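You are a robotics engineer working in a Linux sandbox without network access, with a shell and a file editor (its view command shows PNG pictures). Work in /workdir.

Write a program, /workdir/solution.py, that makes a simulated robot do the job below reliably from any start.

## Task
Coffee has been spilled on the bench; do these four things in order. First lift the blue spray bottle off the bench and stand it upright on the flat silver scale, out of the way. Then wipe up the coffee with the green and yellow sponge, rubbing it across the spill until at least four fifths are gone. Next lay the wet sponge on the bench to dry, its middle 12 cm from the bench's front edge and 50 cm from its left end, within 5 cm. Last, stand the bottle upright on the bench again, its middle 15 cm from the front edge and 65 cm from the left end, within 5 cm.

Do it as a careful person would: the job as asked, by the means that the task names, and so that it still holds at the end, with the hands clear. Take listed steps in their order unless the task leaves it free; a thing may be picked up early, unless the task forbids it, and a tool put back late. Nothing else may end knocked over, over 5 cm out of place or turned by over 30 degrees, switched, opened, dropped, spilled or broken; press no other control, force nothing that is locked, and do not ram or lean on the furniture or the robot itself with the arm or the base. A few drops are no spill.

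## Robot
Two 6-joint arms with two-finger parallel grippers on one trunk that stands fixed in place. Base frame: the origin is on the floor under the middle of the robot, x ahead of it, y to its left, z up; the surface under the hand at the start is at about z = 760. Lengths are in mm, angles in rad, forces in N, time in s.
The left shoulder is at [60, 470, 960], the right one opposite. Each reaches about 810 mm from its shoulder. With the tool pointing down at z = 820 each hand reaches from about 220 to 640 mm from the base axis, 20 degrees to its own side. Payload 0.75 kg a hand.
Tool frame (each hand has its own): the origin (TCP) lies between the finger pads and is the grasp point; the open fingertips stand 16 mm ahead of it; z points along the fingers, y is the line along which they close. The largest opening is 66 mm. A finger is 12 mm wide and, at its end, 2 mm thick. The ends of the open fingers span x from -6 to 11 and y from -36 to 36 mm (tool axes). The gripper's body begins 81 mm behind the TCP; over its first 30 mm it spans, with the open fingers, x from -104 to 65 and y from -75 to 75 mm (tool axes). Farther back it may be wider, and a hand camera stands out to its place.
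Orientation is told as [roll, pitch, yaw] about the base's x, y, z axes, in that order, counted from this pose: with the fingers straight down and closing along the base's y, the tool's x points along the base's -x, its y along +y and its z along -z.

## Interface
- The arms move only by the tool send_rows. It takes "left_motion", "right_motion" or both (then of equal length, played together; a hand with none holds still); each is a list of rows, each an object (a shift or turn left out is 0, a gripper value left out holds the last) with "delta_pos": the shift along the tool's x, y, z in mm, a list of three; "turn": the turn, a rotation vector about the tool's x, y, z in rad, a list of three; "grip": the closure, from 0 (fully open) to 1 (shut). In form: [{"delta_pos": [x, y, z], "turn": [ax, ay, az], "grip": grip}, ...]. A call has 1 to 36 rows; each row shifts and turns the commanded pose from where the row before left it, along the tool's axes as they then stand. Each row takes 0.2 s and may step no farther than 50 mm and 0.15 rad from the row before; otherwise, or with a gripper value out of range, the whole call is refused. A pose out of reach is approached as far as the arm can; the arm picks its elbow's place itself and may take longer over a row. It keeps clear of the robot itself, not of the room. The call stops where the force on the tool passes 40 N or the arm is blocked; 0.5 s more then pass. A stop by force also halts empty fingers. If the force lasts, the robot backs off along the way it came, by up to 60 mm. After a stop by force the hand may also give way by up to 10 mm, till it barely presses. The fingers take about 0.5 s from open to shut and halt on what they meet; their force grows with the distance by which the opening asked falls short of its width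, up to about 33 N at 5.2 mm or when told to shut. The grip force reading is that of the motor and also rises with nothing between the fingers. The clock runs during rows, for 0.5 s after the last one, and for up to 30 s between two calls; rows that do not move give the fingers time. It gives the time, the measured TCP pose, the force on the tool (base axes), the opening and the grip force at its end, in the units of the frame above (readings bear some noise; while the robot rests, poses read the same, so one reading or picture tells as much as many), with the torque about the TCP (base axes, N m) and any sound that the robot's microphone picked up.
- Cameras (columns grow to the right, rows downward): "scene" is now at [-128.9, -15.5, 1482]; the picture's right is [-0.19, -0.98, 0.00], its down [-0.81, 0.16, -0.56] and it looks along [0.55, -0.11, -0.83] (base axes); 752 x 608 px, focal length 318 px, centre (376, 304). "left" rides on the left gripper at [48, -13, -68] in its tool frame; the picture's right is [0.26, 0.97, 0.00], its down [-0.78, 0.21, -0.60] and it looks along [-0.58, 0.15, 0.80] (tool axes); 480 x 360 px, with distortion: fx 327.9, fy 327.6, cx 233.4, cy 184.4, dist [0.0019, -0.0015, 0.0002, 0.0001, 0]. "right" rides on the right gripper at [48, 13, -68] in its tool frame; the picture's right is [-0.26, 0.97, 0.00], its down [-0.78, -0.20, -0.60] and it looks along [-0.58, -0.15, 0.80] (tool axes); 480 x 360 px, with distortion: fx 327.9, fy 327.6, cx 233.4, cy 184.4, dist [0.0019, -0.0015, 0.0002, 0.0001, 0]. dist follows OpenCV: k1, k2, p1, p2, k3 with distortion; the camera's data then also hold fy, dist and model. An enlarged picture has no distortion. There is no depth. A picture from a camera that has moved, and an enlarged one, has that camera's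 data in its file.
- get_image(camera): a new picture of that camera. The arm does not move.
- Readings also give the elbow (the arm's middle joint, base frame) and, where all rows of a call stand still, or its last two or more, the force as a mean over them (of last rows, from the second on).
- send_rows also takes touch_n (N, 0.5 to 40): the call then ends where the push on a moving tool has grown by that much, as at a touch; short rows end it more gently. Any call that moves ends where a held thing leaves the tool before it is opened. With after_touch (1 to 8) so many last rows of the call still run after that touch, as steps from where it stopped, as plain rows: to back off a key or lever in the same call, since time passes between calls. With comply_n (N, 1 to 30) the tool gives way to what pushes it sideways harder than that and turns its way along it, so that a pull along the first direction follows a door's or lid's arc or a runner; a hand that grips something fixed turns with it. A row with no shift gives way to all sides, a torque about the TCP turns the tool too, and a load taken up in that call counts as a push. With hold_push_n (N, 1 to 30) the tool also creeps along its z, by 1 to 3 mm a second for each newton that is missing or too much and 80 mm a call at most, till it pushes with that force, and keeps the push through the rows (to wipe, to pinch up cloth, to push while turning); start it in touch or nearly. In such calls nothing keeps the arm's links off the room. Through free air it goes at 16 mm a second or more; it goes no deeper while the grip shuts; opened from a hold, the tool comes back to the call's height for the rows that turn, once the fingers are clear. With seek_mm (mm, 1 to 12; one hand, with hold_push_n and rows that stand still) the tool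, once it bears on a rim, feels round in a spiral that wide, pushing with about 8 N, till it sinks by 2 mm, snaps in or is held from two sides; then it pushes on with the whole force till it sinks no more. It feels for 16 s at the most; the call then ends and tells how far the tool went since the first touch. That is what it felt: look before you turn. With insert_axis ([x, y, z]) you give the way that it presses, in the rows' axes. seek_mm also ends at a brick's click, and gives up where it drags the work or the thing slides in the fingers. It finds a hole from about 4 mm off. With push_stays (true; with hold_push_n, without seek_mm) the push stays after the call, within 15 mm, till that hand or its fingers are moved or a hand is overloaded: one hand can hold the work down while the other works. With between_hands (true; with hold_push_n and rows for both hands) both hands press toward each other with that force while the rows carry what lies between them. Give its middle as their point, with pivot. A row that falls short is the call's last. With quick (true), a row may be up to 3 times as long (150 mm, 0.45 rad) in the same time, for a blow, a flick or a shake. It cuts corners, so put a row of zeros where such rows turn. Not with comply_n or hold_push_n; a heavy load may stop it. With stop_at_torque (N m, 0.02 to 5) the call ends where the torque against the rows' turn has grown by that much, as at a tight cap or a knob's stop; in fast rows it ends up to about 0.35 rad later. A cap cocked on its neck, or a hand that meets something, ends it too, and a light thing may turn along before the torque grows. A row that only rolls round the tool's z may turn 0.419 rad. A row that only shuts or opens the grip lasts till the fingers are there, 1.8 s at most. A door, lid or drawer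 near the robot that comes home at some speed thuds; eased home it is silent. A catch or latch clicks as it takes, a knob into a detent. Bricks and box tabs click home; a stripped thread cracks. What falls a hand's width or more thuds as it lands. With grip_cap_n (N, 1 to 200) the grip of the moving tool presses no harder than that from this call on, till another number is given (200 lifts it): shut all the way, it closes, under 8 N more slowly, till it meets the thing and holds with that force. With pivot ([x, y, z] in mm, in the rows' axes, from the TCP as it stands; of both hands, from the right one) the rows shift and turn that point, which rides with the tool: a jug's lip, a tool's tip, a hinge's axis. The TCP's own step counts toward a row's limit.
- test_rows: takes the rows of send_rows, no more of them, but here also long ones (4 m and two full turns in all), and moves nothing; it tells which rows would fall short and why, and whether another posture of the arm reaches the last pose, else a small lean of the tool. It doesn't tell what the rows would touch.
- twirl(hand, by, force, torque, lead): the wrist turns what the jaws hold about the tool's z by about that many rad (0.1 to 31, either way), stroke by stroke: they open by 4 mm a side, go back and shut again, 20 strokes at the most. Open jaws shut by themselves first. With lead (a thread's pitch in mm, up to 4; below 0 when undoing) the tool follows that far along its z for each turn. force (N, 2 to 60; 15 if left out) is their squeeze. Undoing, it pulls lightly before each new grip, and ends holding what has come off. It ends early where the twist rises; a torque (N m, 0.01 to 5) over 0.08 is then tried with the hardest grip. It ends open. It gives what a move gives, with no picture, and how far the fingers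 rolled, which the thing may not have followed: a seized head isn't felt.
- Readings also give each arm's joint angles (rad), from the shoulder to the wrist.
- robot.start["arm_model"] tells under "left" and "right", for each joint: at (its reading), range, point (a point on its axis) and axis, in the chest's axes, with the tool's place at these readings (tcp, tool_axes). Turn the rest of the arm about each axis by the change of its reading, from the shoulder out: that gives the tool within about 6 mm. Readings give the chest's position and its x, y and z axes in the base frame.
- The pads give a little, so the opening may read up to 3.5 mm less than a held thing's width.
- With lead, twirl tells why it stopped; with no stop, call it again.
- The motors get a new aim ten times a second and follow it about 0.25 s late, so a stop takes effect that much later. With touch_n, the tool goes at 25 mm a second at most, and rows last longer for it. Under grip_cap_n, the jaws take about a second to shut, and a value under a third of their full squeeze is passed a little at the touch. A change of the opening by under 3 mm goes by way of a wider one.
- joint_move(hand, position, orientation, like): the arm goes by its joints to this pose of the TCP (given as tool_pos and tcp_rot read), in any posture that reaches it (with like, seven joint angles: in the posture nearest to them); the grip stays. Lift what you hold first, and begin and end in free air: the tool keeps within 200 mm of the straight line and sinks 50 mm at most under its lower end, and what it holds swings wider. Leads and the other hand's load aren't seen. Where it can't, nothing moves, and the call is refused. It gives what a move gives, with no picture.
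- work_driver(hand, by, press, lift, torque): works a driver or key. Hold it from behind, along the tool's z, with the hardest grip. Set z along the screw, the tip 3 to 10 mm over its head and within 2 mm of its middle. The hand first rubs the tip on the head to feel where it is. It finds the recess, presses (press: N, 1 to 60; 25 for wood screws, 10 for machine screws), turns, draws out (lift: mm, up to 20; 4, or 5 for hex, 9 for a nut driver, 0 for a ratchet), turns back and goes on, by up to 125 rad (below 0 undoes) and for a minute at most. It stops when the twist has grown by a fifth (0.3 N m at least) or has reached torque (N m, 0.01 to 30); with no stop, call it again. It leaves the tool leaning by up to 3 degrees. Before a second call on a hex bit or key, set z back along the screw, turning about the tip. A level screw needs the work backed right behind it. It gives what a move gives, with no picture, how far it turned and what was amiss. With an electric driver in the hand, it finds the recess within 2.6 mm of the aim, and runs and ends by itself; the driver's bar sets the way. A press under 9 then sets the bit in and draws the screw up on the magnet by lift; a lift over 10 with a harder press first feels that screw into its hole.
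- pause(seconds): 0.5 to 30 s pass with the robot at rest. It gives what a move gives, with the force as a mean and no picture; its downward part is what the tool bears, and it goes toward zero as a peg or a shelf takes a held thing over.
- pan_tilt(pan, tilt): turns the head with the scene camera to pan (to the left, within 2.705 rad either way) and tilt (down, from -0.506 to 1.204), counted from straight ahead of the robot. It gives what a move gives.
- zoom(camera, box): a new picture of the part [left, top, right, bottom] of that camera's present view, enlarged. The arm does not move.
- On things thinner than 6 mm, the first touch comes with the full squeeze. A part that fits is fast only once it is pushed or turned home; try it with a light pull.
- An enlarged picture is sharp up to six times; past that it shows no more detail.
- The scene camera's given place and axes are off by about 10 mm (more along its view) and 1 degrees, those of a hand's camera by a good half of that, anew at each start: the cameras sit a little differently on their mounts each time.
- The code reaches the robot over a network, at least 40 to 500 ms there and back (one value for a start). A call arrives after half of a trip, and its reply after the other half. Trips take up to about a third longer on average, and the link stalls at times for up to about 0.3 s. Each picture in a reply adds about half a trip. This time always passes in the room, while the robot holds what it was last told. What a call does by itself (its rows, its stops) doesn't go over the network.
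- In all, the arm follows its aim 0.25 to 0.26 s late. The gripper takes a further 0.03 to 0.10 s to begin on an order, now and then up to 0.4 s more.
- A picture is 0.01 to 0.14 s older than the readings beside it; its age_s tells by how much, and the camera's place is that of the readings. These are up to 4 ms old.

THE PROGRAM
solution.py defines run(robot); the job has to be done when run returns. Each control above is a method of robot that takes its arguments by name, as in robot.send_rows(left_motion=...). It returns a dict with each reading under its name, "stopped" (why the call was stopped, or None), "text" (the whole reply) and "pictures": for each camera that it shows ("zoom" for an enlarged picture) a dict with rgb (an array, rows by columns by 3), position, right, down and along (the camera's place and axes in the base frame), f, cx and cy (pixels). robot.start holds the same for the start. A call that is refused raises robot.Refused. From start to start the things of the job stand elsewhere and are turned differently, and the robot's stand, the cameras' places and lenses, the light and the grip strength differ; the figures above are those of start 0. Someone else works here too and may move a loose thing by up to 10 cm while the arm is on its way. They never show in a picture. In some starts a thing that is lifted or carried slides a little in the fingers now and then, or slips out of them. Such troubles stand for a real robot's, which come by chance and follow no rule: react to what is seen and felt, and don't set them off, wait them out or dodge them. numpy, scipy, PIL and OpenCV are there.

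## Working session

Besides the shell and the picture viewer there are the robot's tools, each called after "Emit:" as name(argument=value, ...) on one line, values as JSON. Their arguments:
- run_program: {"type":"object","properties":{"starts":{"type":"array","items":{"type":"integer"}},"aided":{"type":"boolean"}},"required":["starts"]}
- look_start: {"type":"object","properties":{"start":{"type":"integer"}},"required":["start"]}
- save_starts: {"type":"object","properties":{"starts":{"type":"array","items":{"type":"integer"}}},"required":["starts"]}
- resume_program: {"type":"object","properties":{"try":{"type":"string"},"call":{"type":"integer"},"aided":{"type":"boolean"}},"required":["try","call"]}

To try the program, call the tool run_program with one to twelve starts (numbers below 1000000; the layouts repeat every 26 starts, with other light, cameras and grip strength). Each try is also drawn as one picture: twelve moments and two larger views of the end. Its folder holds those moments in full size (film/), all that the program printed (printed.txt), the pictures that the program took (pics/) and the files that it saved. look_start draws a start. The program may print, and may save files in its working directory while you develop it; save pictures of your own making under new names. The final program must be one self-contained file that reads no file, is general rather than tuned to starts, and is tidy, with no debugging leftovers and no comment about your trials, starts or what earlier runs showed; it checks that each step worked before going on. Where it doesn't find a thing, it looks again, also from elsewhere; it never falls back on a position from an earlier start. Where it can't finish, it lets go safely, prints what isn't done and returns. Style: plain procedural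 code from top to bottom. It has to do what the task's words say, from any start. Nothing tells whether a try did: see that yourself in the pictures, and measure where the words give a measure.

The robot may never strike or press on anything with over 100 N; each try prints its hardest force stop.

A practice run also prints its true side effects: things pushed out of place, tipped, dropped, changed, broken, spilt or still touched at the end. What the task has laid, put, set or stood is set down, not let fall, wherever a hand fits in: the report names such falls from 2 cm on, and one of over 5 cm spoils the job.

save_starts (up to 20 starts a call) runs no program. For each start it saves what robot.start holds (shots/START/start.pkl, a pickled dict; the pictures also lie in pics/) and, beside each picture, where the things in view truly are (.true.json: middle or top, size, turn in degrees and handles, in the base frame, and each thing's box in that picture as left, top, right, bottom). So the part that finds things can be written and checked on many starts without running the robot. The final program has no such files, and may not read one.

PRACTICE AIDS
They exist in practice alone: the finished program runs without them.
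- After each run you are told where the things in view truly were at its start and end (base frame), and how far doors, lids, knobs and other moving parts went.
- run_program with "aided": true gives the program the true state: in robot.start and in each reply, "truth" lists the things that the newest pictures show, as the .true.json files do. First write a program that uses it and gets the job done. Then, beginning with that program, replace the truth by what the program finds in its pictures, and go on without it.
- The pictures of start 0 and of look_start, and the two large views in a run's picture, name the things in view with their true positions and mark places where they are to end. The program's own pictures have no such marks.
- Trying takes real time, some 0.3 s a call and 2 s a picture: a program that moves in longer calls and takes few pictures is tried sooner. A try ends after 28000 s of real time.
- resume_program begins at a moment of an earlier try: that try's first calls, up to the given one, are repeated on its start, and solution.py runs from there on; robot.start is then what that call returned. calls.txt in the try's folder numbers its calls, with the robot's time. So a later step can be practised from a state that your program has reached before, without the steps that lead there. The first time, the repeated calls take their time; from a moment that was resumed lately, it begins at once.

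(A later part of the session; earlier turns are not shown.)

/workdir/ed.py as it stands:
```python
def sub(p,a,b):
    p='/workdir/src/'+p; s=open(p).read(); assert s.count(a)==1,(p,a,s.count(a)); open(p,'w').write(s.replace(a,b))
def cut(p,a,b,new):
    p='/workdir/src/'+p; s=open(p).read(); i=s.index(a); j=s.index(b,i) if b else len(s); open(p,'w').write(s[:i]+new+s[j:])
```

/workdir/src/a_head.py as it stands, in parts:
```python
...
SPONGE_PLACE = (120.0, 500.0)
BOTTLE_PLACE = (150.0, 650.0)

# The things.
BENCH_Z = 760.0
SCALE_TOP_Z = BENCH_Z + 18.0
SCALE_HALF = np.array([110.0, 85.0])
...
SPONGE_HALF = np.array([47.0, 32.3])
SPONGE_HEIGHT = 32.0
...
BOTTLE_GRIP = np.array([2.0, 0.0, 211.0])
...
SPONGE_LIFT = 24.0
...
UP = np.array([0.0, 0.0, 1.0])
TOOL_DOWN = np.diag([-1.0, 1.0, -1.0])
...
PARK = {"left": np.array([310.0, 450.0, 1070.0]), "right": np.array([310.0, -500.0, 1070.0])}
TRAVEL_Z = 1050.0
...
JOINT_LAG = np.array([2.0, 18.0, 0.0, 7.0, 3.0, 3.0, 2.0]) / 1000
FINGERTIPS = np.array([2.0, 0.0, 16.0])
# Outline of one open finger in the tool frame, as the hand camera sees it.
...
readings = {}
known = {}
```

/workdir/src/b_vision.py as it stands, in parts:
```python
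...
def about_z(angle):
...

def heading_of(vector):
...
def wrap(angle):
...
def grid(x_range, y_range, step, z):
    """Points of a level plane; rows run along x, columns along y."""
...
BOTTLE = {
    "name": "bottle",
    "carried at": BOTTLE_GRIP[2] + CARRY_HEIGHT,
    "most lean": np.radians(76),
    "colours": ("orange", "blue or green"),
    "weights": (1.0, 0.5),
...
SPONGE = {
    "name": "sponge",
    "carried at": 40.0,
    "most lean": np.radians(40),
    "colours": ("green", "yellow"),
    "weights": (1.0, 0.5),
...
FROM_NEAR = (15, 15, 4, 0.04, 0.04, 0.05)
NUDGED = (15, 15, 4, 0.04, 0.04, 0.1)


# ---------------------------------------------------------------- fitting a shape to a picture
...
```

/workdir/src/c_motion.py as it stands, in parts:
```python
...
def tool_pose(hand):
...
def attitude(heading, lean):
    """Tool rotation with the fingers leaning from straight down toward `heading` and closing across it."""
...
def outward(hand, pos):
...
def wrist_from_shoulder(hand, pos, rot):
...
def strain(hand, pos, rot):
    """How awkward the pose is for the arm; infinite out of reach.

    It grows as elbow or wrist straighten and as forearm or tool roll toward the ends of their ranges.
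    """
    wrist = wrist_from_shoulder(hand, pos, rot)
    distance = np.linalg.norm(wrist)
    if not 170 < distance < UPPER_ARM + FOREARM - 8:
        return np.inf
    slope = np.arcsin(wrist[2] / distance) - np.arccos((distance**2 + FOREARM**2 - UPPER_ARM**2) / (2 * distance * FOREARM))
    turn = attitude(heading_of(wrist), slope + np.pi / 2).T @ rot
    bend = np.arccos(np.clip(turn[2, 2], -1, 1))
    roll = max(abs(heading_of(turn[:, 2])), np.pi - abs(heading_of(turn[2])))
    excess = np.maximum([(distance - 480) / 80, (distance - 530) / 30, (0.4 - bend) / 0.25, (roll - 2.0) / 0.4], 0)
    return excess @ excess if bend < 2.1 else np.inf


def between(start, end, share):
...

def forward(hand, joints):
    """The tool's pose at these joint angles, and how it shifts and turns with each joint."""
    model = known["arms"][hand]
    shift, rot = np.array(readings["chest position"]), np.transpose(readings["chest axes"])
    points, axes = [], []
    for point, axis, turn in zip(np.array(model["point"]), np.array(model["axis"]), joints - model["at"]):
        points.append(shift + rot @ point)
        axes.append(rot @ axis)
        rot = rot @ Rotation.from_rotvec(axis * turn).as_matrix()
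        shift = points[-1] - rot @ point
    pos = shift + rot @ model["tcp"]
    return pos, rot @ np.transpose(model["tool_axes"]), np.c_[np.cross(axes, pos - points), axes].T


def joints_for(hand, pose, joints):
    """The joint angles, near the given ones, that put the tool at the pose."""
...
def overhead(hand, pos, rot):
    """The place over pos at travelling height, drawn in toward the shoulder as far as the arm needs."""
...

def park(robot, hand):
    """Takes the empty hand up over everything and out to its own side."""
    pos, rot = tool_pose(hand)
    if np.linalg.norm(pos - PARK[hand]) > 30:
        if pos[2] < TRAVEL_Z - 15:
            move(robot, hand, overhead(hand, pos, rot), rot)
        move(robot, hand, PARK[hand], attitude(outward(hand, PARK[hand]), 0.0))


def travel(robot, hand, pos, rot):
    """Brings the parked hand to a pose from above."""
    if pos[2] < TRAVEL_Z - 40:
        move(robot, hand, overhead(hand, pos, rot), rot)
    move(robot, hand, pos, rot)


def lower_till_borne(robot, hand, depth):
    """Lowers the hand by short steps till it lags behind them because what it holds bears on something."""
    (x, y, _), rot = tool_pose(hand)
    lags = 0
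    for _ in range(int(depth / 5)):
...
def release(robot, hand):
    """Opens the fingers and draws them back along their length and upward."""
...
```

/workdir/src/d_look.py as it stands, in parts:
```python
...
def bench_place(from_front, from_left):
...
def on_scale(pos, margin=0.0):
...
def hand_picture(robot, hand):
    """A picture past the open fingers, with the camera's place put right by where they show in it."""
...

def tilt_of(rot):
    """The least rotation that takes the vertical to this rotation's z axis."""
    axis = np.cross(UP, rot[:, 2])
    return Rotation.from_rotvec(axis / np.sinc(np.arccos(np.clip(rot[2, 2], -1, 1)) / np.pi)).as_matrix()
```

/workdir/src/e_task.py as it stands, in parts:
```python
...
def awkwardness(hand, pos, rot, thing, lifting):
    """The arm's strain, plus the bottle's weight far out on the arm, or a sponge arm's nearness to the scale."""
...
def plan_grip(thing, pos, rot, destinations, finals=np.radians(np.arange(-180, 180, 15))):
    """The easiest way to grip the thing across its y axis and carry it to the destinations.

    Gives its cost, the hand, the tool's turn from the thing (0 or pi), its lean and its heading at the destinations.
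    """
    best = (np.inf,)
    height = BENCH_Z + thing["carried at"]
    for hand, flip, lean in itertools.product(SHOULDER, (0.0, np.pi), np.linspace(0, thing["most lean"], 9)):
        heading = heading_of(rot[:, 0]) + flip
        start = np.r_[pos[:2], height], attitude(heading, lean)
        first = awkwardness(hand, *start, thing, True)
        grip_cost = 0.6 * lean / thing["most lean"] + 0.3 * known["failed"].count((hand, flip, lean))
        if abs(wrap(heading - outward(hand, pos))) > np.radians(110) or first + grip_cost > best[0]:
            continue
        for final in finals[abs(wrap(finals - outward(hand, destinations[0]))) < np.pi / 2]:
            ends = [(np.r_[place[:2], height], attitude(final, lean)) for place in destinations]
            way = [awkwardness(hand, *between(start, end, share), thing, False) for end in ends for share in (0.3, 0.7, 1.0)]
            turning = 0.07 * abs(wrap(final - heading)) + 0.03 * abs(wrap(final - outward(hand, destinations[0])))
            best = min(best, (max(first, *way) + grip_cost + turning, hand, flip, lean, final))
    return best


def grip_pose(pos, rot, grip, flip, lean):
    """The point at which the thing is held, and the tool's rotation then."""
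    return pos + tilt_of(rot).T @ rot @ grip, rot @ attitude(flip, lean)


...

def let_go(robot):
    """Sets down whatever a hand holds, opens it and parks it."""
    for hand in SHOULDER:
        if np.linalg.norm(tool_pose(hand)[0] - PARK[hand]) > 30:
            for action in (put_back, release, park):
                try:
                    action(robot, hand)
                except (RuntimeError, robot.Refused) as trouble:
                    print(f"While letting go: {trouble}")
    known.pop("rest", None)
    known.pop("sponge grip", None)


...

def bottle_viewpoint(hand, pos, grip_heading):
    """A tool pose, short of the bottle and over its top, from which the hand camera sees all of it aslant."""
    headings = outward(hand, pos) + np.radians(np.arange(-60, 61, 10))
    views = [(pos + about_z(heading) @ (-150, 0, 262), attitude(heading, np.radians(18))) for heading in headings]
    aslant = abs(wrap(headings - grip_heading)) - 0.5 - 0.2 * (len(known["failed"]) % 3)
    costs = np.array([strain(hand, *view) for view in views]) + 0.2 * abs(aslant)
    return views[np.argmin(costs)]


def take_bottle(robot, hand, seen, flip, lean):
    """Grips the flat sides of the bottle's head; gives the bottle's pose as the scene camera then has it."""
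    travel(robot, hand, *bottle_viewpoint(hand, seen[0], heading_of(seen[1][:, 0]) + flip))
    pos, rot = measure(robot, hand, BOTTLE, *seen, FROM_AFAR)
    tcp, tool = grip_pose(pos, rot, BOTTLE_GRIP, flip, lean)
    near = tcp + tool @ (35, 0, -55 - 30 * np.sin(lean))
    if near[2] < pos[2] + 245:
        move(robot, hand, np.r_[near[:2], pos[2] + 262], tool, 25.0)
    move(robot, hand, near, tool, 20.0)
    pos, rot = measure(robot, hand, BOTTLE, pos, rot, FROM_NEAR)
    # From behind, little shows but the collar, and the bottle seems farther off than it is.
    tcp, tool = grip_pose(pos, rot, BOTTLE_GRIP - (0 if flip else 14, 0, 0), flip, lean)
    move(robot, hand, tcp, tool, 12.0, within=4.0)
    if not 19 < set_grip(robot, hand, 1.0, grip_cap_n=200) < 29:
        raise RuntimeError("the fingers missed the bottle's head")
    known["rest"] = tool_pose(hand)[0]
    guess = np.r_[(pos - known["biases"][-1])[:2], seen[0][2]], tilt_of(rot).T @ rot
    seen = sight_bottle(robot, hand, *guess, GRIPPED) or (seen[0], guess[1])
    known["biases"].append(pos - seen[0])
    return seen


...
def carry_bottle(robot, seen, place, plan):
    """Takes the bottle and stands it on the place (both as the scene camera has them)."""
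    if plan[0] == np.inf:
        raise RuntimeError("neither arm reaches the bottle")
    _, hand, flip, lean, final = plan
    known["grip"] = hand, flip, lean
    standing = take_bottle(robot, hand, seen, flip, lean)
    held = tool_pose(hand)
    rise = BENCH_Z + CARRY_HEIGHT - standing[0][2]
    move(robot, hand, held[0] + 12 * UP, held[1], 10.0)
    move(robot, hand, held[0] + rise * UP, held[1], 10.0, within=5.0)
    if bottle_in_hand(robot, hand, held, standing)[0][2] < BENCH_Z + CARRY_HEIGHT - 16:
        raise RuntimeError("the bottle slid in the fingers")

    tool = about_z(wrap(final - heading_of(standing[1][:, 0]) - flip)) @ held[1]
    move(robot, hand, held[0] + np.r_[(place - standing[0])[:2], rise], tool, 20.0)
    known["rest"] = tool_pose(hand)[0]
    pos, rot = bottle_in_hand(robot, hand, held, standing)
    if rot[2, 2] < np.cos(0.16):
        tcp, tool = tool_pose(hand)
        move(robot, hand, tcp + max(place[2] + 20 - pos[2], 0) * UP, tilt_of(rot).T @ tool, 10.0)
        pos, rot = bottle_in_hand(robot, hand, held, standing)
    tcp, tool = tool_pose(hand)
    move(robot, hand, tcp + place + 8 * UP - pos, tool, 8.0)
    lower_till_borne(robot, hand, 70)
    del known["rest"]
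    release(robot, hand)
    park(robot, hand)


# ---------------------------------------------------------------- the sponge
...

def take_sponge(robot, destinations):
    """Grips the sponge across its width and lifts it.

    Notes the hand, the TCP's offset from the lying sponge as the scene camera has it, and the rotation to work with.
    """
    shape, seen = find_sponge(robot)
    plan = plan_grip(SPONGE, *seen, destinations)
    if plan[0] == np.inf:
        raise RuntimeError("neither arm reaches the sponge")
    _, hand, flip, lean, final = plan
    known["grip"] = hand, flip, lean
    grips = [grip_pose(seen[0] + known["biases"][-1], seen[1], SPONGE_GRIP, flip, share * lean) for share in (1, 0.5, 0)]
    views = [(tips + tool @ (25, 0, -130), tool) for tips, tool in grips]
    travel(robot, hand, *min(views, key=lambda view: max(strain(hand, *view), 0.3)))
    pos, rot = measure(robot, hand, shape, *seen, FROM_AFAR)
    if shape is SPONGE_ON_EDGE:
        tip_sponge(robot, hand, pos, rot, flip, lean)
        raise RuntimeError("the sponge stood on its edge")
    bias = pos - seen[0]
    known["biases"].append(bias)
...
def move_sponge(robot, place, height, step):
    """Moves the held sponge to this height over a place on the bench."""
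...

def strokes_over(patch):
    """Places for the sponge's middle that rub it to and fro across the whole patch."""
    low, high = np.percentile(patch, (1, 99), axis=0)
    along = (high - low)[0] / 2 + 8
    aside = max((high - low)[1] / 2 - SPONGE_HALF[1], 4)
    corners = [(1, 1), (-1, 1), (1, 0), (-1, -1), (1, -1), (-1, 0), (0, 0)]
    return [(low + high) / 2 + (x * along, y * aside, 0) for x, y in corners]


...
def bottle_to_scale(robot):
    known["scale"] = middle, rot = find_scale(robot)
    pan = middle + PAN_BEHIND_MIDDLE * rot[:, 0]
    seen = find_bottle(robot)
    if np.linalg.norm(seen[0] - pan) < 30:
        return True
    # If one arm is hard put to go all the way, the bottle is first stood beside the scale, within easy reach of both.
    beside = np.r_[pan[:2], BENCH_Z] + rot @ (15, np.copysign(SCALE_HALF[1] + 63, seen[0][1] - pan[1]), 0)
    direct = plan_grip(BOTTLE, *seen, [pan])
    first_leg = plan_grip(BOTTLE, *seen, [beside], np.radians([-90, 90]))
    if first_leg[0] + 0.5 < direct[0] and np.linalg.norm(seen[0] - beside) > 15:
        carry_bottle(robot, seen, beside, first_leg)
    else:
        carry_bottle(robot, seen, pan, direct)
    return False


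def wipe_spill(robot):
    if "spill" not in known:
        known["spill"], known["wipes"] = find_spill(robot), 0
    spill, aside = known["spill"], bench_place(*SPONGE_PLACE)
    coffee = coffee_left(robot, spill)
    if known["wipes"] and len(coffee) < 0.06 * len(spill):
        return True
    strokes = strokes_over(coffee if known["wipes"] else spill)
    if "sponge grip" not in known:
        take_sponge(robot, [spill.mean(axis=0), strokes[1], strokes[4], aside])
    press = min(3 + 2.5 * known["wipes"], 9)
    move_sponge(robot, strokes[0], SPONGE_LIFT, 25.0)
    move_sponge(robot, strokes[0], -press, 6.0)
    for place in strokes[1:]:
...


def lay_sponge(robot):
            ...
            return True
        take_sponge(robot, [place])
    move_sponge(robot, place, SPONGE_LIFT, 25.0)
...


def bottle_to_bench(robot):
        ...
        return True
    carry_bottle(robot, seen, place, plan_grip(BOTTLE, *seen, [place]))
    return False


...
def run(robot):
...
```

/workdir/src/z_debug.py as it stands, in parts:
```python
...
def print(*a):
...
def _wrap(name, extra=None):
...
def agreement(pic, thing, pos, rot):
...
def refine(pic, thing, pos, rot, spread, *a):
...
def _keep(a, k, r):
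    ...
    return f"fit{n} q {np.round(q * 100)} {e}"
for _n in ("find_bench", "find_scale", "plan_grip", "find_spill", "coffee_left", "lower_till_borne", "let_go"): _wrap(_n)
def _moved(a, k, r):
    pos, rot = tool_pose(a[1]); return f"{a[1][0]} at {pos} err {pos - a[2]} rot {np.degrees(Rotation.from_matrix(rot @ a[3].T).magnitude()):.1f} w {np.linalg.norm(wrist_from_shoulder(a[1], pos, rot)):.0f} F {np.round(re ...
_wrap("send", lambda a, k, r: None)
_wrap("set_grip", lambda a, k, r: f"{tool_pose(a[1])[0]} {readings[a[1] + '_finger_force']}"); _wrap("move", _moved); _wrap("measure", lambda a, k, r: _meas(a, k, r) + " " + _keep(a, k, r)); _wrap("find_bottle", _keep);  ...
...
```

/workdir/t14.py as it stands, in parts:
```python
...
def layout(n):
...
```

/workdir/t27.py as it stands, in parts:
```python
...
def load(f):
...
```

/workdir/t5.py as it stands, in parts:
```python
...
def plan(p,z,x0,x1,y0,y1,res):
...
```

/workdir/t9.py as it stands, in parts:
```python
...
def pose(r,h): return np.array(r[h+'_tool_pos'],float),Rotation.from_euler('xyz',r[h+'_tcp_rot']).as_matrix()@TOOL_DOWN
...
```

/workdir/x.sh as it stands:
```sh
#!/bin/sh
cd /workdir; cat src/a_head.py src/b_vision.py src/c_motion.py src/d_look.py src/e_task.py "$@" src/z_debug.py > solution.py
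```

```bash
cd /workdir && python3 - <<'EOF'
from ed import *
sub('src/e_task.py', "for end in ends for share in (0.3, 0.7, 1.0)]", "for end in ends for share in shares]")
sub('src/e_task.py', """    height = BENCH_Z + thing["carried at"]
""", """    height, shares = BENCH_Z + thing["carried at"], np.linspace(0.1, 1, 12 // len(destinations))
""")
sub('src/b_vision.py', """NUDGED = (15, 15, 4, 0.04, 0.04, 0.1)
""", """NUDGED = (15, 15, 4, 0.04, 0.04, 0.1)
CLINGING = (15, 15, 25, 0.3, 0.3, 0.15)
""")
sub('src/d_look.py', '''def tilt_of(rot):''', '''def sponge_clings(robot, hand, pos, rot):
    """Whether the sponge that lay at this pose has come up with an open fingertip."""
    pic = hand_picture(robot, hand)
    pic["pivot"] = pos + SPONGE_HEIGHT / 2 * UP
    pos, rot = refine(pic, SPONGE, pos, rot, CLINGING, (22, 60, 130))
    tcp, tool = tool_pose(hand)
    lowest = min((tcp + tool @ (FINGERTIPS + (0, side * SPONGE_HALF[1], 0)) - pos) @ rot[:, 2] for side in (1, -1))
    return agreement(pic, SPONGE, pos, rot)[0] > 0.7 and lowest < SPONGE_HEIGHT + 6


def tilt_of(rot):''')
sub('src/e_task.py', '''def let_go(robot):''', '''def leave_sponge(robot, hand):
    """Opens a hand that is down at the sponge and lifts it off. If the sponge comes along, it is set down again."""
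    if tool_pose(hand)[0][2] > BENCH_Z + 70:
        return
    set_grip(robot, hand, 0.0)
    low, tool = tool_pose(hand)
    lying = low + tool @ FINGERTIPS - 14 * UP, about_z(heading_of(tool[:, 1]) - np.pi / 2)
    for _ in range(5):
        move(robot, hand, low + 42 * UP, tool, 6.0)
        if not sponge_clings(robot, hand, *lying):
            return
        move(robot, hand, low, tool, 6.0)
    raise RuntimeError("the sponge clings to the fingers")


def let_go(robot):''')
sub('src/e_task.py', "(put_back, release, park)", "(put_back, leave_sponge, release, park)")
sub('src/e_task.py', """    del known["rest"]
    release(robot, hand)
    park(robot, hand)
    return False
""", """    del known["rest"]
    leave_sponge(robot, hand)
    park(robot, hand)
    return False
""")
sub('src/z_debug.py', '_wrap("send",', '_wrap("sponge_clings", lambda a, k, r: _keep(a, k, None) + f" truth z {_truth.get(\'bench sponge\', {}).get(\'centre\')}")\n_wrap("send",')
EOF
cat > mock.py <<'EOF'
"""kinematic mock: vision replaced by truth, joints tracked through all rows"""
import pickle, sys
exec(open('t14.py').read().split("if __name__")[0])
np.set_printoptions(precision=2, suppress=True, linewidth=200)
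W = {}
def set_readings(hand, joints):
    pos, rot, _ = forward(hand, joints)
    readings[hand + '_joint angles'] = joints; readings[hand + '_tool_pos'] = pos
    readings[hand + '_tcp_rot'] = Rotation.from_matrix(rot @ TOOL_DOWN).as_euler('xyz')
    if W.get('held') and W['held'][0] == hand:
        _, name, p, R = W['held']; W[name] = (pos + rot @ p, rot @ R)
def follow(robot, hand, poses):
    j = np.array(readings[hand + '_joint angles']); rng = np.array(known['arms'][hand]['range'])
    for a, b in zip(poses, poses[1:]):
        j0 = j
        for s in (0.25, 0.5, 0.75, 1): j = np.clip(joints_for(hand, between(a, b, s), j), rng[:, 0], rng[:, 1])
        ph = W['phase']
        for key, v in (('bend', -j[5]), ('roll', max(abs(j[4]), abs(j[6]))), ('rate', abs(j - j0).max()), ('w', np.linalg.norm(wrist_from_shoulder(hand, *b)))):
            if v > W['ext'].get(key, (-9,))[0]: W['ext'][key] = (v, ph)
        W['rows'] += 1
    set_readings(hand, j)
_move = move
def move(robot, hand, *a, **k):
    f = sys._getframe(1); W['phase'] = f"{W['step']}:{f.f_code.co_name}"; _move(robot, hand, *a, **k)
def set_grip(robot, hand, closure, **o):
    pos, rot = tool_pose(hand); name = 'sponge' if pos[2] < 900 else 'bottle'
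    if closure: W['held'] = (hand, name, (W[name][0] - pos) @ rot, rot.T @ W[name][1]); readings[hand + '_opening'] = 24 if name == 'bottle' else 48
    else:
        if W.get('held'):
            n = W['held'][1]; p, R = W[n]; W[n] = (np.r_[p[:2], SCALE_TOP_Z if n == 'bottle' and on_scale(p) else BENCH_Z], tilt_of(R).T @ R)
        W['held'] = None; readings[hand + '_opening'] = 66
    return readings[hand + '_opening']
def lower_till_borne(robot, hand, depth):
    pos, rot = tool_pose(hand); move(robot, hand, pos - 8 * UP, rot)
def measure(robot, hand, thing, pos, rot, spread):
    if spread is NUDGED: W['sponge'] = (pos, rot)
    return W[thing['name']]
sight_bottle = lambda *a: W['bottle']
sponge_clings = lambda *a: False
find_bottle = lambda r: W['bottle']
find_sponge = lambda r: (SPONGE, W['sponge'])
find_bench = lambda r: (W['off'] + (220, 550, 760), np.eye(3))
find_scale = lambda r: (W['off'] + (360, -300, 778), np.eye(3))
def find_spill(r):
    g = grid((-35, 35), (-32, 32), 2.0, 0).reshape(-1, 3); return g[np.linalg.norm(g, axis=1) < 34] + W['off'] + (310, -100, 760)
coffee_left = lambda r, s: s[:0] if known['wipes'] else s
_complete = complete
def complete(robot, step): W['step'] = step.__name__[:10]; return _complete(robot, step)
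_plan = plan_grip
def plan_grip(*a):
    r = _plan(*a); W['plan'] = r; return r
_carry = carry_bottle
def carry_bottle(robot, seen, place, plan):
    W['plans'].append(f"{plan[1][0]}{plan[0]:.1f}/{np.degrees(plan[3]):.0f}" if len(plan) > 1 else 'inf'); _carry(robot, seen, place, plan)
_take = take_sponge
def take_sponge(*a):
    _take(*a); plan = W['plan']; W['plans'].append(f"S{plan[1][0]}{plan[0]:.1f}/{np.degrees(plan[3]):.0f}")
class Robot:
    class Refused(Exception): pass
    def joint_move(s, hand, position, orientation, like):
        j = np.array(like); a = forward(hand, j)[:2]; b = np.array(position), Rotation.from_euler('xyz', orientation).as_matrix() @ TOOL_DOWN
        for sh in np.linspace(0, 1, 30): j = joints_for(hand, between(a, b, sh), j)
        set_readings(hand, j); W['plans'].append('JM'); return {}
def trial(job):
    n, seed = job; rs = np.random.RandomState(seed); out = []
    off, B, S, th = layout(n)
    def jig(pose, amp):
        a = rs.uniform(0, 7); return pose[0] + rs.uniform(0.3, 1) * amp * np.array([np.cos(a), np.sin(a), 0]), about_z(rs.uniform(-0.3, 0.3)) @ pose[1]
    if seed: B, S = jig(B, AMP), jig(S, AMP)
    W.clear(); W.update(off=off, bottle=B, sponge=S, ext={}, plans=[], rows=0, phase='')
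    r = Robot(); r.start = pickle.load(open(f'shots/{n}/start.pkl', 'rb'))
    globals()['print'] = lambda s: out.append(s[-42:]); t = time.time()
    run(r); del globals()['print']
    e = W['ext']; flag = e['bend'][0] > -0.2 or e['roll'][0] > 2.7 or e['rate'][0] > 0.3 or len(out) > 1
    return flag, f"{n}/{seed} {' '.join(W['plans'])} | " + ' '.join(f"{k} {v[0]:.2f} {v[1] if c else ''}" for (k, v), c in zip(e.items(), (e['bend'][0] > -0.2, e['roll'][0] > 2.7, e['rate'][0] > 0.3, e['w'][0] > 580))) + f" rows {W['rows']} {out[:-1][:3] + [x for x in out[-1:] if 'are done' not in x]}"
AMP = float(sys.argv[2]) if len(sys.argv) > 2 else 0
if __name__ == '__main__':
    from multiprocessing import Pool
    seeds = range(1, int(sys.argv[1]) + 1) if int(sys.argv[1]) else [0]
    with Pool(4) as p: res = p.map(trial, [(n, s and s * 100 + n) for s in seeds for n in range(26)], 1)
    for flag, txt in res:
        if flag or not int(sys.argv[1]): print(txt)
    print(sum(f for f, _ in res), 'flagged of', len(res))
EOF
nproc; export OMP_NUM_THREADS=1; time python3 mock.py 0
```

```text
2
0/0 r0.3/38 Sl2.0/30 r0.2/19 | bend 1.60 wipe_spill:park roll 3.05 wipe_spill:straddle_sponge rate 0.59 wipe_spill:straddle_sponge w 549.66  rows 559 ['h, as the fingers are not round the sponge', 'ing go: the left arm fell short of its aim', 'esh, as the left arm fell short of its aim']
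1/0 r0.7/67 Sl1.0/35 r0.2/19 | bend -0.27  roll 2.22  rate 0.19  w 536.20  rows 502 []
2/0 l0.7/67 Sl0.0/0 r0.7/57 | bend -0.31  roll 2.21  rate 0.26  w 571.73  rows 461 []
3/0 r0.6/67 Sl0.4/15 r0.3/38 | bend -0.41  roll 2.14  rate 0.17  w 550.29  rows 467 []
4/0 r0.5/57 Sl0.4/15 r0.4/38 | bend -0.45  roll 1.80  rate 0.18  w 528.34  rows 441 []
5/0 l0.9/57 r0.3/38 Sl0.4/20 r0.3/38 | bend -0.09 bottle_to_:take_bottle roll 2.07  rate 0.34 bottle_to_:take_bottle w 541.85  rows 576 []
6/0 r0.5/57 Sl1.2/35 r0.2/19 | bend -0.27  roll 2.39  rate 0.17  w 536.26  rows 501 []
7/0 r0.3/29 Sl1.0/35 r0.2/19 | bend -0.27  roll 2.56  rate 0.18  w 540.68  rows 463 []
8/0 r0.5/48 Sl1.0/35 r0.2/19 | bend -0.26  roll 2.26  rate 0.16  w 549.76  rows 483 []
9/0 r0.6/67 Sl0.3/20 r0.4/38 | bend -0.32  roll 2.14  rate 0.21  w 511.91  rows 429 []
10/0 l1.1/67 r0.6/67 | bend 1.80 wipe_spill:release roll 3.05 bottle_to_:park rate 0.95 bottle_to_:carry_bottle w 566.55  rows 769 ['esh, as the left arm fell short of its aim', 'esh, as the left arm fell short of its aim', 'ing go: the left arm fell short of its aim', 'n its place; stand the bottle in its place']
11/0 r0.8/76 Sl0.4/15 r0.4/38 | bend -0.29  roll 2.23  rate 0.18  w 511.17  rows 471 []
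12/0 r0.3/29 Sl1.4/35 r0.2/19 | bend -0.17 wipe_spill:move_sponge roll 2.33  rate 0.12  w 563.39  rows 487 []
13/0 l0.5/48 r0.5/48 Sl0.2/5 r0.4/48 | bend -0.37  roll 2.01  rate 0.20  w 532.22  rows 584 []
14/0 r0.3/38 Sl0.7/25 r0.3/29 | bend -0.25  roll 2.02  rate 0.16  w 530.99  rows 454 []
15/0 l1.0/76 r0.6/67 Sl0.3/15 r0.6/67 | bend -0.44  roll 2.10  rate 0.18  w 552.94  rows 584 []
16/0 r0.5/57 Sl0.4/20 r0.3/38 | bend -0.29  roll 2.01  rate 0.16  w 528.18  rows 472 []
17/0 r0.3/29 Sl1.4/35 r0.2/19 | bend -0.17 wipe_spill:move_sponge roll 2.19  rate 0.17  w 533.84  rows 467 []
18/0 l0.8/76 r0.6/67 Sl0.3/15 r0.6/67 | bend -0.45  roll 2.11  rate 0.18  w 561.12  rows 610 []
19/0 r1.4/67 Sl0.4/15 r0.7/48 | bend -0.32  roll 2.44  rate 0.25  w 542.10  rows 504 []
20/0 r0.4/48 Sl0.4/20 r0.3/38 | bend -0.32  roll 1.92  rate 0.17  w 534.13  rows 480 []
21/0 r0.5/48 Sl0.4/20 r0.3/38 | bend -0.29  roll 1.61  rate 0.19  w 527.71  rows 475 []
22/0 r0.7/67 Sl0.6/30 r0.3/29 | bend -0.29  roll 2.19  rate 0.14  w 537.85  rows 490 []
23/0 l0.8/57 r0.3/38 Sl0.3/20 r0.3/38 | bend -0.15 bottle_to_:take_bottle roll 1.56  rate 0.27  w 545.15  rows 562 []
24/0 r0.5/57 Sl0.4/20 r0.3/38 | bend -0.41  roll 1.96  rate 0.17  w 539.54  rows 480 []
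25/0 l0.6/67 r0.5/48 Sl0.2/5 r0.4/48 | bend -0.39  roll 1.99  rate 0.17  w 551.25  rows 570 []
6 flagged of 26Traceback (most recent call last):
  File "<stdin>", line 2, in <module>
  File "/workdir/ed.py", line 2, in sub
    p='/workdir/src/'+p; s=open(p).read(); assert s.count(a)==1,(p,a,s.count(a)); open(p,'w').write(s.replace(a,b))
                           ~~~~^^^
FileNotFoundError: [Errno 2] No such file or directory: '/workdir/src/src/e_task.py'

real	1m6.638s
user	2m6.346s
sys	0m0.449s
```

```bash
cd /workdir && python3 - <<'EOF'
from ed import *
sub('e_task.py', "for end in ends for share in (0.3, 0.7, 1.0)]", "for end in ends for share in shares]")
sub('e_task.py', """    height = BENCH_Z + thing["carried at"]
""", """    height, shares = BENCH_Z + thing["carried at"], np.linspace(0.1, 1, max(12 // len(destinations), 5))
""")
sub('b_vision.py', """NUDGED = (15, 15, 4, 0.04, 0.04, 0.1)
""", """NUDGED = (15, 15, 4, 0.04, 0.04, 0.1)
CLINGING = (15, 15, 25, 0.3, 0.3, 0.15)
""")
sub('d_look.py', '''def tilt_of(rot):''', '''def sponge_clings(robot, hand, pos, rot):
    """Whether the sponge that lay at this pose has come up with an open fingertip."""
    pic = hand_picture(robot, hand)
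    pic["pivot"] = pos + SPONGE_HEIGHT / 2 * UP
    pos, rot = refine(pic, SPONGE, pos, rot, CLINGING, (22, 60, 130))
    tcp, tool = tool_pose(hand)
    lowest = min((tcp + tool @ (FINGERTIPS + (0, side * SPONGE_HALF[1], 0)) - pos) @ rot[:, 2] for side in (1, -1))
    return agreement(pic, SPONGE, pos, rot)[0] > 0.7 and lowest < SPONGE_HEIGHT + 6


def tilt_of(rot):''')
sub('e_task.py', '''def let_go(robot):''', '''def leave_sponge(robot, hand):
    """Opens a hand that is down at the sponge and lifts it off. If the sponge comes along, it is set down again."""
    if tool_pose(hand)[0][2] > BENCH_Z + 70:
        return
    set_grip(robot, hand, 0.0)
    low, tool = tool_pose(hand)
    lying = low + tool @ FINGERTIPS - 14 * UP, about_z(heading_of(tool[:, 1]) - np.pi / 2)
    for _ in range(5):
        move(robot, hand, low + 42 * UP, tool, 6.0)
        if not sponge_clings(robot, hand, *lying):
            return
        move(robot, hand, low, tool, 6.0)
    raise RuntimeError("the sponge clings to the fingers")


def let_go(robot):''')
sub('e_task.py', "(put_back, release, park)", "(put_back, leave_sponge, release, park)")
sub('e_task.py', """    del known["rest"]
    release(robot, hand)
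    park(robot, hand)
    return False
""", """    del known["rest"]
    leave_sponge(robot, hand)
    release(robot, hand)
    park(robot, hand)
    return False
""")
sub('z_debug.py', '_wrap("send",', '_wrap("sponge_clings", lambda a, k, r: _keep(a, k, None) + " truth " + str(_truth.get("bench sponge", {}).get("centre")))\n_wrap("send",')
EOF
sed -i 's/Pool(4)/Pool(2)/' mock.py; export OMP_NUM_THREADS=1; time python3 mock.py 0; python3 t14.py | head -27
```

```text
0/0 r0.3/38 Sl2.0/30 r0.2/19 | bend 1.60 lay_sponge:park roll 3.05 wipe_spill:straddle_sponge rate 0.59 wipe_spill:straddle_sponge w 549.66  rows 578 ['h, as the fingers are not round the sponge', 'ing go: the left arm fell short of its aim', 'esh, as the left arm fell short of its aim']
1/0 r0.7/67 Sl1.0/35 r0.2/19 | bend -0.27  roll 2.22  rate 0.19  w 536.20  rows 511 []
2/0 l0.7/67 Sl0.0/0 r0.7/57 | bend -0.31  roll 2.21  rate 0.26  w 571.73  rows 470 []
3/0 r0.6/67 Sl0.4/15 r0.3/38 | bend -0.41  roll 2.14  rate 0.17  w 550.29  rows 476 []
4/0 r0.5/57 Sl0.4/15 r0.4/38 | bend -0.45  roll 1.80  rate 0.18  w 528.34  rows 450 []
5/0 l0.9/57 r0.3/38 Sl0.4/20 r0.3/38 | bend -0.09 bottle_to_:take_bottle roll 2.07  rate 0.34 bottle_to_:take_bottle w 541.85  rows 585 []
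6/0 r0.5/57 Sl1.2/35 r0.2/19 | bend -0.27  roll 2.39  rate 0.17  w 536.26  rows 510 []
7/0 r0.3/29 Sl1.0/35 r0.2/19 | bend -0.27  roll 2.56  rate 0.18  w 540.68  rows 472 []
8/0 r0.5/48 Sl1.0/35 r0.2/19 | bend -0.26  roll 2.26  rate 0.16  w 549.76  rows 492 []
9/0 r0.6/67 Sl0.3/20 r0.4/38 | bend -0.32  roll 2.14  rate 0.21  w 511.91  rows 438 []
10/0 l1.3/57 r0.6/67 Sl0.4/15 r0.6/67 | bend -0.25  roll 2.10  rate 0.49 bottle_to_:carry_bottle w 545.04  rows 631 []
11/0 r0.8/76 Sl0.4/15 r0.4/38 | bend -0.29  roll 2.23  rate 0.18  w 511.17  rows 480 []
12/0 r0.3/29 Sl1.4/35 r0.2/19 | bend -0.17 wipe_spill:move_sponge roll 2.33  rate 0.12  w 563.39  rows 496 []
13/0 l0.5/48 r0.5/48 Sl0.2/5 r0.4/48 | bend -0.37  roll 2.01  rate 0.20  w 532.22  rows 592 []
14/0 r0.3/38 Sl0.7/25 r0.3/29 | bend -0.25  roll 2.02  rate 0.16  w 530.99  rows 463 []
15/0 l1.0/76 r0.6/67 Sl0.3/15 r0.6/67 | bend -0.44  roll 2.10  rate 0.18  w 552.94  rows 593 []
16/0 r0.5/57 Sl0.4/20 r0.3/38 | bend -0.29  roll 2.01  rate 0.16  w 528.18  rows 481 []
17/0 r0.3/29 Sl1.4/35 r0.2/19 | bend -0.17 wipe_spill:move_sponge roll 2.19  rate 0.17  w 533.84  rows 476 []
18/0 l0.8/76 r0.6/67 Sl0.3/15 r0.6/67 | bend -0.45  roll 2.11  rate 0.18  w 561.12  rows 619 []
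19/0 r1.4/67 Sl0.4/15 r0.7/48 | bend -0.32  roll 2.44  rate 0.25  w 542.10  rows 513 []
20/0 r0.4/48 Sl0.4/20 r0.3/38 | bend -0.32  roll 1.92  rate 0.17  w 534.13  rows 489 []
21/0 r0.5/48 Sl0.4/15 r0.3/38 | bend -0.32  roll 1.61  rate 0.19  w 527.71  rows 482 []
22/0 r0.7/67 Sl0.6/30 r0.3/29 | bend -0.29  roll 2.19  rate 0.14  w 537.85  rows 499 []
23/0 l0.8/57 r0.3/38 Sl0.3/20 r0.3/38 | bend -0.15 bottle_to_:take_bottle roll 1.56  rate 0.27  w 545.15  rows 575 []
24/0 r0.5/57 Sl0.4/20 r0.3/38 | bend -0.41  roll 1.96  rate 0.17  w 539.54  rows 489 []
25/0 l0.6/67 r0.5/48 Sl0.2/5 r0.4/48 | bend -0.39  roll 1.99  rate 0.17  w 551.25  rows 578 []
6 flagged of 26
0 [0. 0.] bottle [438. -94.] -104 sponge [333. 193.] 143
1 [0. 0.] bottle [426. -89.] 115 sponge [394. 132.] 53
2 [  0. 200.] bottle [443. -91.] 109 sponge [348.  29.] 179
3 [  0. 100.] bottle [404. -90.] 97 sponge [374. 119.] 147
4 [  0. 100.] bottle [ 416. -117.] 10 sponge [409. 188.] 23
5 [  0. 100.] bottle [ 425. -108.] 124 sponge [384. 171.] 63
6 [0. 0.] bottle [ 419. -107.] 112 sponge [373. 217.] 46
7 [0. 0.] bottle [ 437. -121.] -171 sponge [369.  91.] 31
8 [0. 0.] bottle [ 421. -143.] 115 sponge [340. 191.] 91
9 [  0. 100.] bottle [ 433. -138.] 176 sponge [422. -12.] 130
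10 [ 50. 150.] bottle [ 437. -136.] 174 sponge [443.  54.] 37
11 [  0. 100.] bottle [ 428. -119.] 108 sponge [410. 118.] 12
12 [0. 0.] bottle [ 408. -118.] -87 sponge [398.  77.] 22
13 [  0. 150.] bottle [ 437. -122.] 112 sponge [363.  56.] 44
14 [ 0. 50.] bottle [ 412. -140.] 89 sponge [353.  49.] 11
15 [ 50. 150.] bottle [ 431. -117.] -100 sponge [435.  63.] 135
16 [  0. 100.] bottle [ 434. -146.] 92 sponge [337.  87.] 73
17 [0. 0.] bottle [ 405. -126.] 97 sponge [317. 144.] 5
18 [ 50. 150.] bottle [443. -82.] 84 sponge [455.  47.] 94
19 [ 50. 150.] bottle [ 435. -145.] -156 sponge [328.  52.] 40
20 [  0. 100.] bottle [ 413. -118.] -97 sponge [403.  32.] 27
21 [  0. 100.] bottle [412. -86.] -104 sponge [403.  88.] 16
22 [ 0. 50.] bottle [ 423. -138.] 114 sponge [374.  91.] 100
23 [  0. 100.] bottle [ 435. -114.] 122 sponge [383. 190.] 109
24 [  0. 100.] bottle [ 411. -113.] 91 sponge [322.  87.] 56
25 [  0. 150.] bottle [ 444. -112.] -97 sponge [349.  16.] 17
glass cleaner bottle [ 436. -102.  872.] [99.0, 52.0, 225.0] 76.0
real	1m17.328s
user	2m23.491s
sys	0m0.193s
```

```bash
cd /workdir && python3 - <<'EOF'
from ed import *
sub('c_motion.py', "(0.4 - bend) / 0.25", "(0.4 - bend) / 0.2")
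sub('c_motion.py', '''def forward(hand, joints):''', '''def way(start, end, count):
    """Evenly spaced poses on the straight way from one pose to another, the first left out."""
    return [between(start, end, share) for share in np.linspace(0, 1, count + 1)[1:]]


def forward(hand, joints):''')
cut('c_motion.py', 'def park(robot, hand):', 'def travel(', '''def park(robot, hand):
    """Takes the empty hand up over everything and out to its own side; by its joints if the wrist has wound up."""
    pos, rot = tool_pose(hand)
    if np.linalg.norm(pos - PARK[hand]) < 30:
        return
    if pos[2] < TRAVEL_Z - 15:
        move(robot, hand, overhead(hand, pos, rot), rot)
    heading = outward(hand, PARK[hand])
    try:
        move(robot, hand, PARK[hand], attitude(heading, 0.0))
        wound_up = readings[hand + "_joint angles"][WRIST_BEND] < 0
    except RuntimeError:
        wound_up = True
    if wound_up:
        move(robot, hand, tool_pose(hand)[0] + 40 * UP, tool_pose(hand)[1])
        readings.update(robot.joint_move(hand=hand, position=PARK[hand].tolist(), orientation=[0.0, 0.0, heading],
                                         like=known["arms"][hand]["at"]))


''')
sub('a_head.py', "FINGERTIPS = np", "WRIST_BEND = 5\nFINGERTIPS = np")
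sub('a_head.py', "BOTTLE_PLACE = (150.0, 650.0)\n", "BOTTLE_PLACE = (150.0, 650.0)\nSPONGE_STOPOVER = (190.0, 440.0)\n")
sub('e_task.py', """    height, shares = BENCH_Z + thing["carried at"], np.linspace(0.1, 1, max(12 // len(destinations), 5))
""", """    height = BENCH_Z + thing["carried at"]
""")
sub('e_task.py', """            way = [awkwardness(hand, *between(start, end, share), thing, False) for end in ends for share in shares]
""", """            worst = max(awkwardness(hand, *pose, thing, False) for pose in way(start, ends[0], 12) + ends)
""")
sub('e_task.py', "max(first, *way)", "max(first, worst)")
sub('e_task.py', '''def grip_pose(''', '''def plan_carry(thing, pos, rot, destinations, stopover):
    """The plan for the grip and where it leads.

    That is the first destination, or the stopover if the way is much easier in two legs with a grip for each.
    """
    plan, place = plan_grip(thing, pos, rot, destinations), destinations[0]
    cost = plan[0] - 0.5
    for yaw in np.radians(np.arange(0, 180, 30)):
        first = plan_grip(thing, pos, rot, [stopover], np.array([yaw, yaw - np.pi]))
        both = max(first[0], plan_grip(thing, stopover, about_z(yaw), destinations)[0]) if first[0] < cost else np.inf
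        if both < cost:
            cost, plan, place = both, first, stopover
    if cost == np.inf:
        raise RuntimeError(f"neither arm reaches the {thing['name']}")
    known["grip"] = plan[1:4]
    return plan[1:], place


def grip_pose(''')
cut('e_task.py', 'def bottle_viewpoint', 'def take_bottle', '''def bottle_viewpoint(hand, pos, rot, flip, lean):
    """A tool pose, short of the bottle and over its top, from which the hand camera sees all of it aslant."""
    headings = outward(hand, pos) + np.radians(np.arange(-60, 61, 10))
    views = [(pos + about_z(heading) @ (-150, 0, 262), attitude(heading, np.radians(18))) for heading in headings]
    aslant = abs(wrap(headings - heading_of(rot[:, 0]) - flip)) - 0.5 - 0.2 * (len(known["failed"]) % 3)
    tcp, tool = grip_pose(pos, rot, BOTTLE_GRIP, flip, lean)
    near = tcp + tool @ (35, 0, -80), tool
    costs = np.array([max(strain(hand, *pose) for pose in way(near, view, 10)) for view in views]) + 0.2 * abs(aslant)
    return views[np.argmin(costs)]


''')
sub('e_task.py', "bottle_viewpoint(hand, seen[0], heading_of(seen[1][:, 0]) + flip)", "bottle_viewpoint(hand, *seen, flip, lean)")
sub('e_task.py', '''def carry_bottle(robot, seen, place, plan):
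    """Takes the bottle and stands it on the place (both as the scene camera has them)."""
    if plan[0] == np.inf:
        raise RuntimeError("neither arm reaches the bottle")
    _, hand, flip, lean, final = plan
    known["grip"] = hand, flip, lean
''', '''def carry_bottle(robot, seen, place):
    """Takes the bottle and stands it on the place (both as the scene camera has them), or for a start beside the scale."""
    middle, rot = known["scale"]
    beside = np.r_[middle[:2], BENCH_Z] + rot @ (33, np.copysign(SCALE_HALF[1] + 63, seen[0][1] + place[1] - 2 * middle[1]), 0)
    (hand, flip, lean, final), place = plan_carry(BOTTLE, *seen, [place], beside)
''')
cut('e_task.py', "    # If one arm is hard put", "    return False\n\n\ndef wipe_spill", "    carry_bottle(robot, seen, pan)\n")
sub('e_task.py', "carry_bottle(robot, seen, place, plan_grip(BOTTLE, *seen, [place]))", "carry_bottle(robot, seen, place)")
sub('e_task.py', '''def take_sponge(robot, destinations):
    """Grips the sponge across its width and lifts it.
''', '''def take_sponge(robot, shape, seen, plan):
    """Grips the sponge across its width and lifts it.
''')
sub('e_task.py', '''    shape, seen = find_sponge(robot)
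    plan = plan_grip(SPONGE, *seen, destinations)
    if plan[0] == np.inf:
        raise RuntimeError("neither arm reaches the sponge")
    _, hand, flip, lean, final = plan
    known["grip"] = hand, flip, lean
''', '''    hand, flip, lean, final = plan
''')
sub('e_task.py', '''def strokes_over(patch):''', '''def put_sponge(robot, place):
    move_sponge(robot, place, SPONGE_LIFT, 25.0)
    move_sponge(robot, place, -1, 6.0)
    hand = known.pop("sponge grip")[0]
    del known["rest"]
    leave_sponge(robot, hand)
    release(robot, hand)
    park(robot, hand)


def fetch_sponge(robot, destinations):
    """Takes the sponge with a grip that serves at the destinations, if need be after laying it down on the way."""
    for _ in range(3):
        shape, seen = find_sponge(robot)
        plan, place = plan_carry(SPONGE, *seen, destinations, bench_place(*SPONGE_STOPOVER))
        take_sponge(robot, shape, seen, plan)
        if place is destinations[0]:
            return
        put_sponge(robot, place)
    raise RuntimeError("no good grip on the sponge was found")


def strokes_over(patch):''')
sub('e_task.py', "        take_sponge(robot, [spill.mean(axis=0), strokes[1], strokes[4], aside])", "        fetch_sponge(robot, [strokes[0], strokes[3], strokes[4], aside])")
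cut('e_task.py', "        take_sponge(robot, [place])", "    return False\n\n\ndef bottle_to_bench", "        fetch_sponge(robot, [place])\n    put_sponge(robot, place)\n")
sub('z_debug.py', '"plan_grip"', '"plan_carry"')
EOF
cat ed.py; python3 - <<'EOF'
s = open('/workdir/mock.py').read()
a = s.index("_plan = plan_grip"); b = s.index("class Robot")
s = s[:a] + '''_plan = plan_carry
def plan_carry(thing, pos, rot, ds, stop):
    t = time.time(); r = _plan(thing, pos, rot, ds, stop); t = time.time() - t
    c = plan_grip(thing, pos, rot, [stop] if r[1] is stop else ds, np.array([r[0][3]]))[0]
    W['plans'].append(f"{'S' * (thing is SPONGE)}{r[0][0][0]}{c:.1f}/{np.degrees(r[0][2]):.0f}{'*' * (r[1] is stop)}"); W['t'] = max(W.get('t', 0), t); return r
''' + s[b:]
s = s.replace('rows {W[\'rows\']}', 'rows {W[\'rows\']} t{W.get(\'t\', 0):.0f}')
open('/workdir/mock.py', 'w').write(s)
EOF
export OMP_NUM_THREADS=1; time python3 mock.py 0
```

```text
def sub(p,a,b):
    p='/workdir/src/'+p; s=open(p).read(); assert s.count(a)==1,(p,a,s.count(a)); open(p,'w').write(s.replace(a,b))
def cut(p,a,b,new):
    p='/workdir/src/'+p; s=open(p).read(); i=s.index(a); j=s.index(b,i) if b else len(s); open(p,'w').write(s[:i]+new+s[j:])
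0/0 r0.3/38 Sl0.2/0* Sl1.0/35 r0.2/19 | bend -0.26  roll 1.82  rate 0.18  w 549.66  rows 619 t3 []
1/0 r0.7/67 Sl1.0/35 r0.2/19 | bend -0.27  roll 2.22  rate 0.19  w 536.20  rows 511 t5 []
2/0 l0.8/57 Sl0.0/0 r0.7/57 | bend -0.34  roll 1.91  rate 0.22  w 571.73  rows 465 t1 []
3/0 r0.6/67 Sl0.4/15 r0.3/38 | bend -0.41  roll 2.14  rate 0.17  w 550.29  rows 476 t1 []
4/0 r0.5/57 Sl0.4/15 r0.4/38 | bend -0.45  roll 1.80  rate 0.18  w 528.34  rows 450 t1 []
5/0 l0.5/48* r0.8/67 Sl0.4/20 r0.4/38 | bend -0.35  roll 2.15  rate 0.18  w 541.85  rows 612 t1 []
6/0 r0.5/57 Sl1.1/35 r0.2/19 | bend -0.25  roll 2.33  rate 0.22  w 536.26  rows 501 t5 []
7/0 r0.3/29 Sl1.0/35 r0.2/19 | bend -0.27  roll 2.56  rate 0.18  w 540.68  rows 472 t4 []
8/0 r0.5/48 Sl1.0/35 r0.2/19 | bend -0.26  roll 2.26  rate 0.16  w 549.76  rows 492 t5 []
9/0 r0.6/67 Sl0.3/15 r0.4/38 | bend -0.45  roll 2.14  rate 0.21  w 511.91  rows 437 t1 []
10/0 l1.0/76* r0.8/76 Sl0.4/15 r0.6/57 | bend -0.27  roll 2.26  rate 0.20  w 545.04  rows 609 t1 []
11/0 r0.8/76 Sl0.4/15 r0.4/38 | bend -0.29  roll 2.23  rate 0.18  w 511.17  rows 480 t1 []
12/0 r0.3/29 Sl1.1/35 r0.2/19 | bend -0.25  roll 2.33  rate 0.20  w 563.39  rows 505 t4 []
13/0 l0.5/48* r0.5/48 Sl0.2/5 r0.4/48 | bend -0.37  roll 2.01  rate 0.20  w 532.22  rows 592 t2 []
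14/0 r0.3/38 Sl0.7/25 r0.3/29 | bend -0.26  roll 2.02  rate 0.16  w 530.99  rows 459 t2 []
15/0 l1.0/76* r0.6/67 Sl0.3/15 r0.6/67 | bend -0.44  roll 2.10  rate 0.18  w 552.94  rows 593 t1 []
16/0 r0.5/57 Sl0.4/20 r0.3/38 | bend -0.41  roll 1.94  rate 0.16  w 528.18  rows 482 t1 []
17/0 r0.3/29 Sl1.1/35 r0.2/19 | bend -0.24  roll 2.19  rate 0.30 wipe_spill:move_sponge w 531.25  rows 474 t4 []
18/0 l0.8/76* r0.6/67 Sl0.3/15 r0.6/67 | bend -0.45  roll 2.11  rate 0.18  w 561.12  rows 619 t1 []
19/0 r1.4/67 Sl0.4/15 r0.7/48 | bend -0.32  roll 2.44  rate 0.25  w 542.10  rows 513 t1 []
20/0 r0.4/48 Sl0.4/15 r0.3/38 | bend -0.45  roll 1.68  rate 0.17  w 530.08  rows 487 t1 []
21/0 r0.5/48 Sl0.4/15 r0.3/38 | bend -0.32  roll 1.61  rate 0.19  w 527.71  rows 482 t1 []
22/0 r0.7/67 Sl0.6/25 r0.3/29 | bend -0.35  roll 2.19  rate 0.14  w 537.85  rows 497 t2 []
23/0 l0.5/48* r0.8/67 Sl0.3/20 r0.4/38 | bend -0.38  roll 2.15  rate 0.18  w 545.15  rows 602 t1 []
24/0 r0.5/57 Sl0.4/20 r0.3/38 | bend -0.41  roll 1.96  rate 0.17  w 539.54  rows 489 t1 []
25/0 l0.6/67* r0.5/48 Sl0.2/5 r0.4/48 | bend -0.39  roll 1.99  rate 0.17  w 551.25  rows 578 t1 []
1 flagged of 26
real	1m37.288s
user	3m6.357s
sys	0m0.344s
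```

```bash
cd /workdir && export OMP_NUM_THREADS=1; time python3 mock.py 2 25; time python3 mock.py 2 100
```

```text
0 flagged of 52
18/118 r27.1/76 Sl0.7/30 r0.6/67 | bend -0.26  roll 2.55  rate 0.33 bottle_to_:take_bottle w 594.74 bottle_to_:travel rows 567 t1 []
1/201 l6.0/76* r0.2/19 Sl2.0/30 r0.2/19 | bend -0.25  roll 2.71 bottle_to_:take_bottle rate 0.32 bottle_to_:take_bottle w 574.97  rows 628 t1 []
11/211 r6.3/76 JM r6.6/76 JM r6.9/76 JM r6.9/67 r7.2/76 JM r7.2/67 r7.5/76 JM r7.5/67 | bend 1.83 bottle_to_:park roll 3.05 bottle_to_:park rate 6.11 bottle_to_:park w 621.52 bottle_to_:release rows 1013 t0 ['sh, as the right arm fell short of its aim', 'sh, as the right arm fell short of its aim', 'sh, as the right arm fell short of its aim', 'n its place; stand the bottle in its place']
23/223 l9.4/57* r0.8/67 Sl0.3/15 r0.4/38 | bend -0.14 bottle_to_:lower_till_borne roll 2.15  rate 0.18  w 548.70  rows 617 t1 []
4 flagged of 52
real	2m19.403s
user	4m31.878s
sys	0m0.303s

real	2m16.258s
user	4m24.572s
sys	0m0.168s
```

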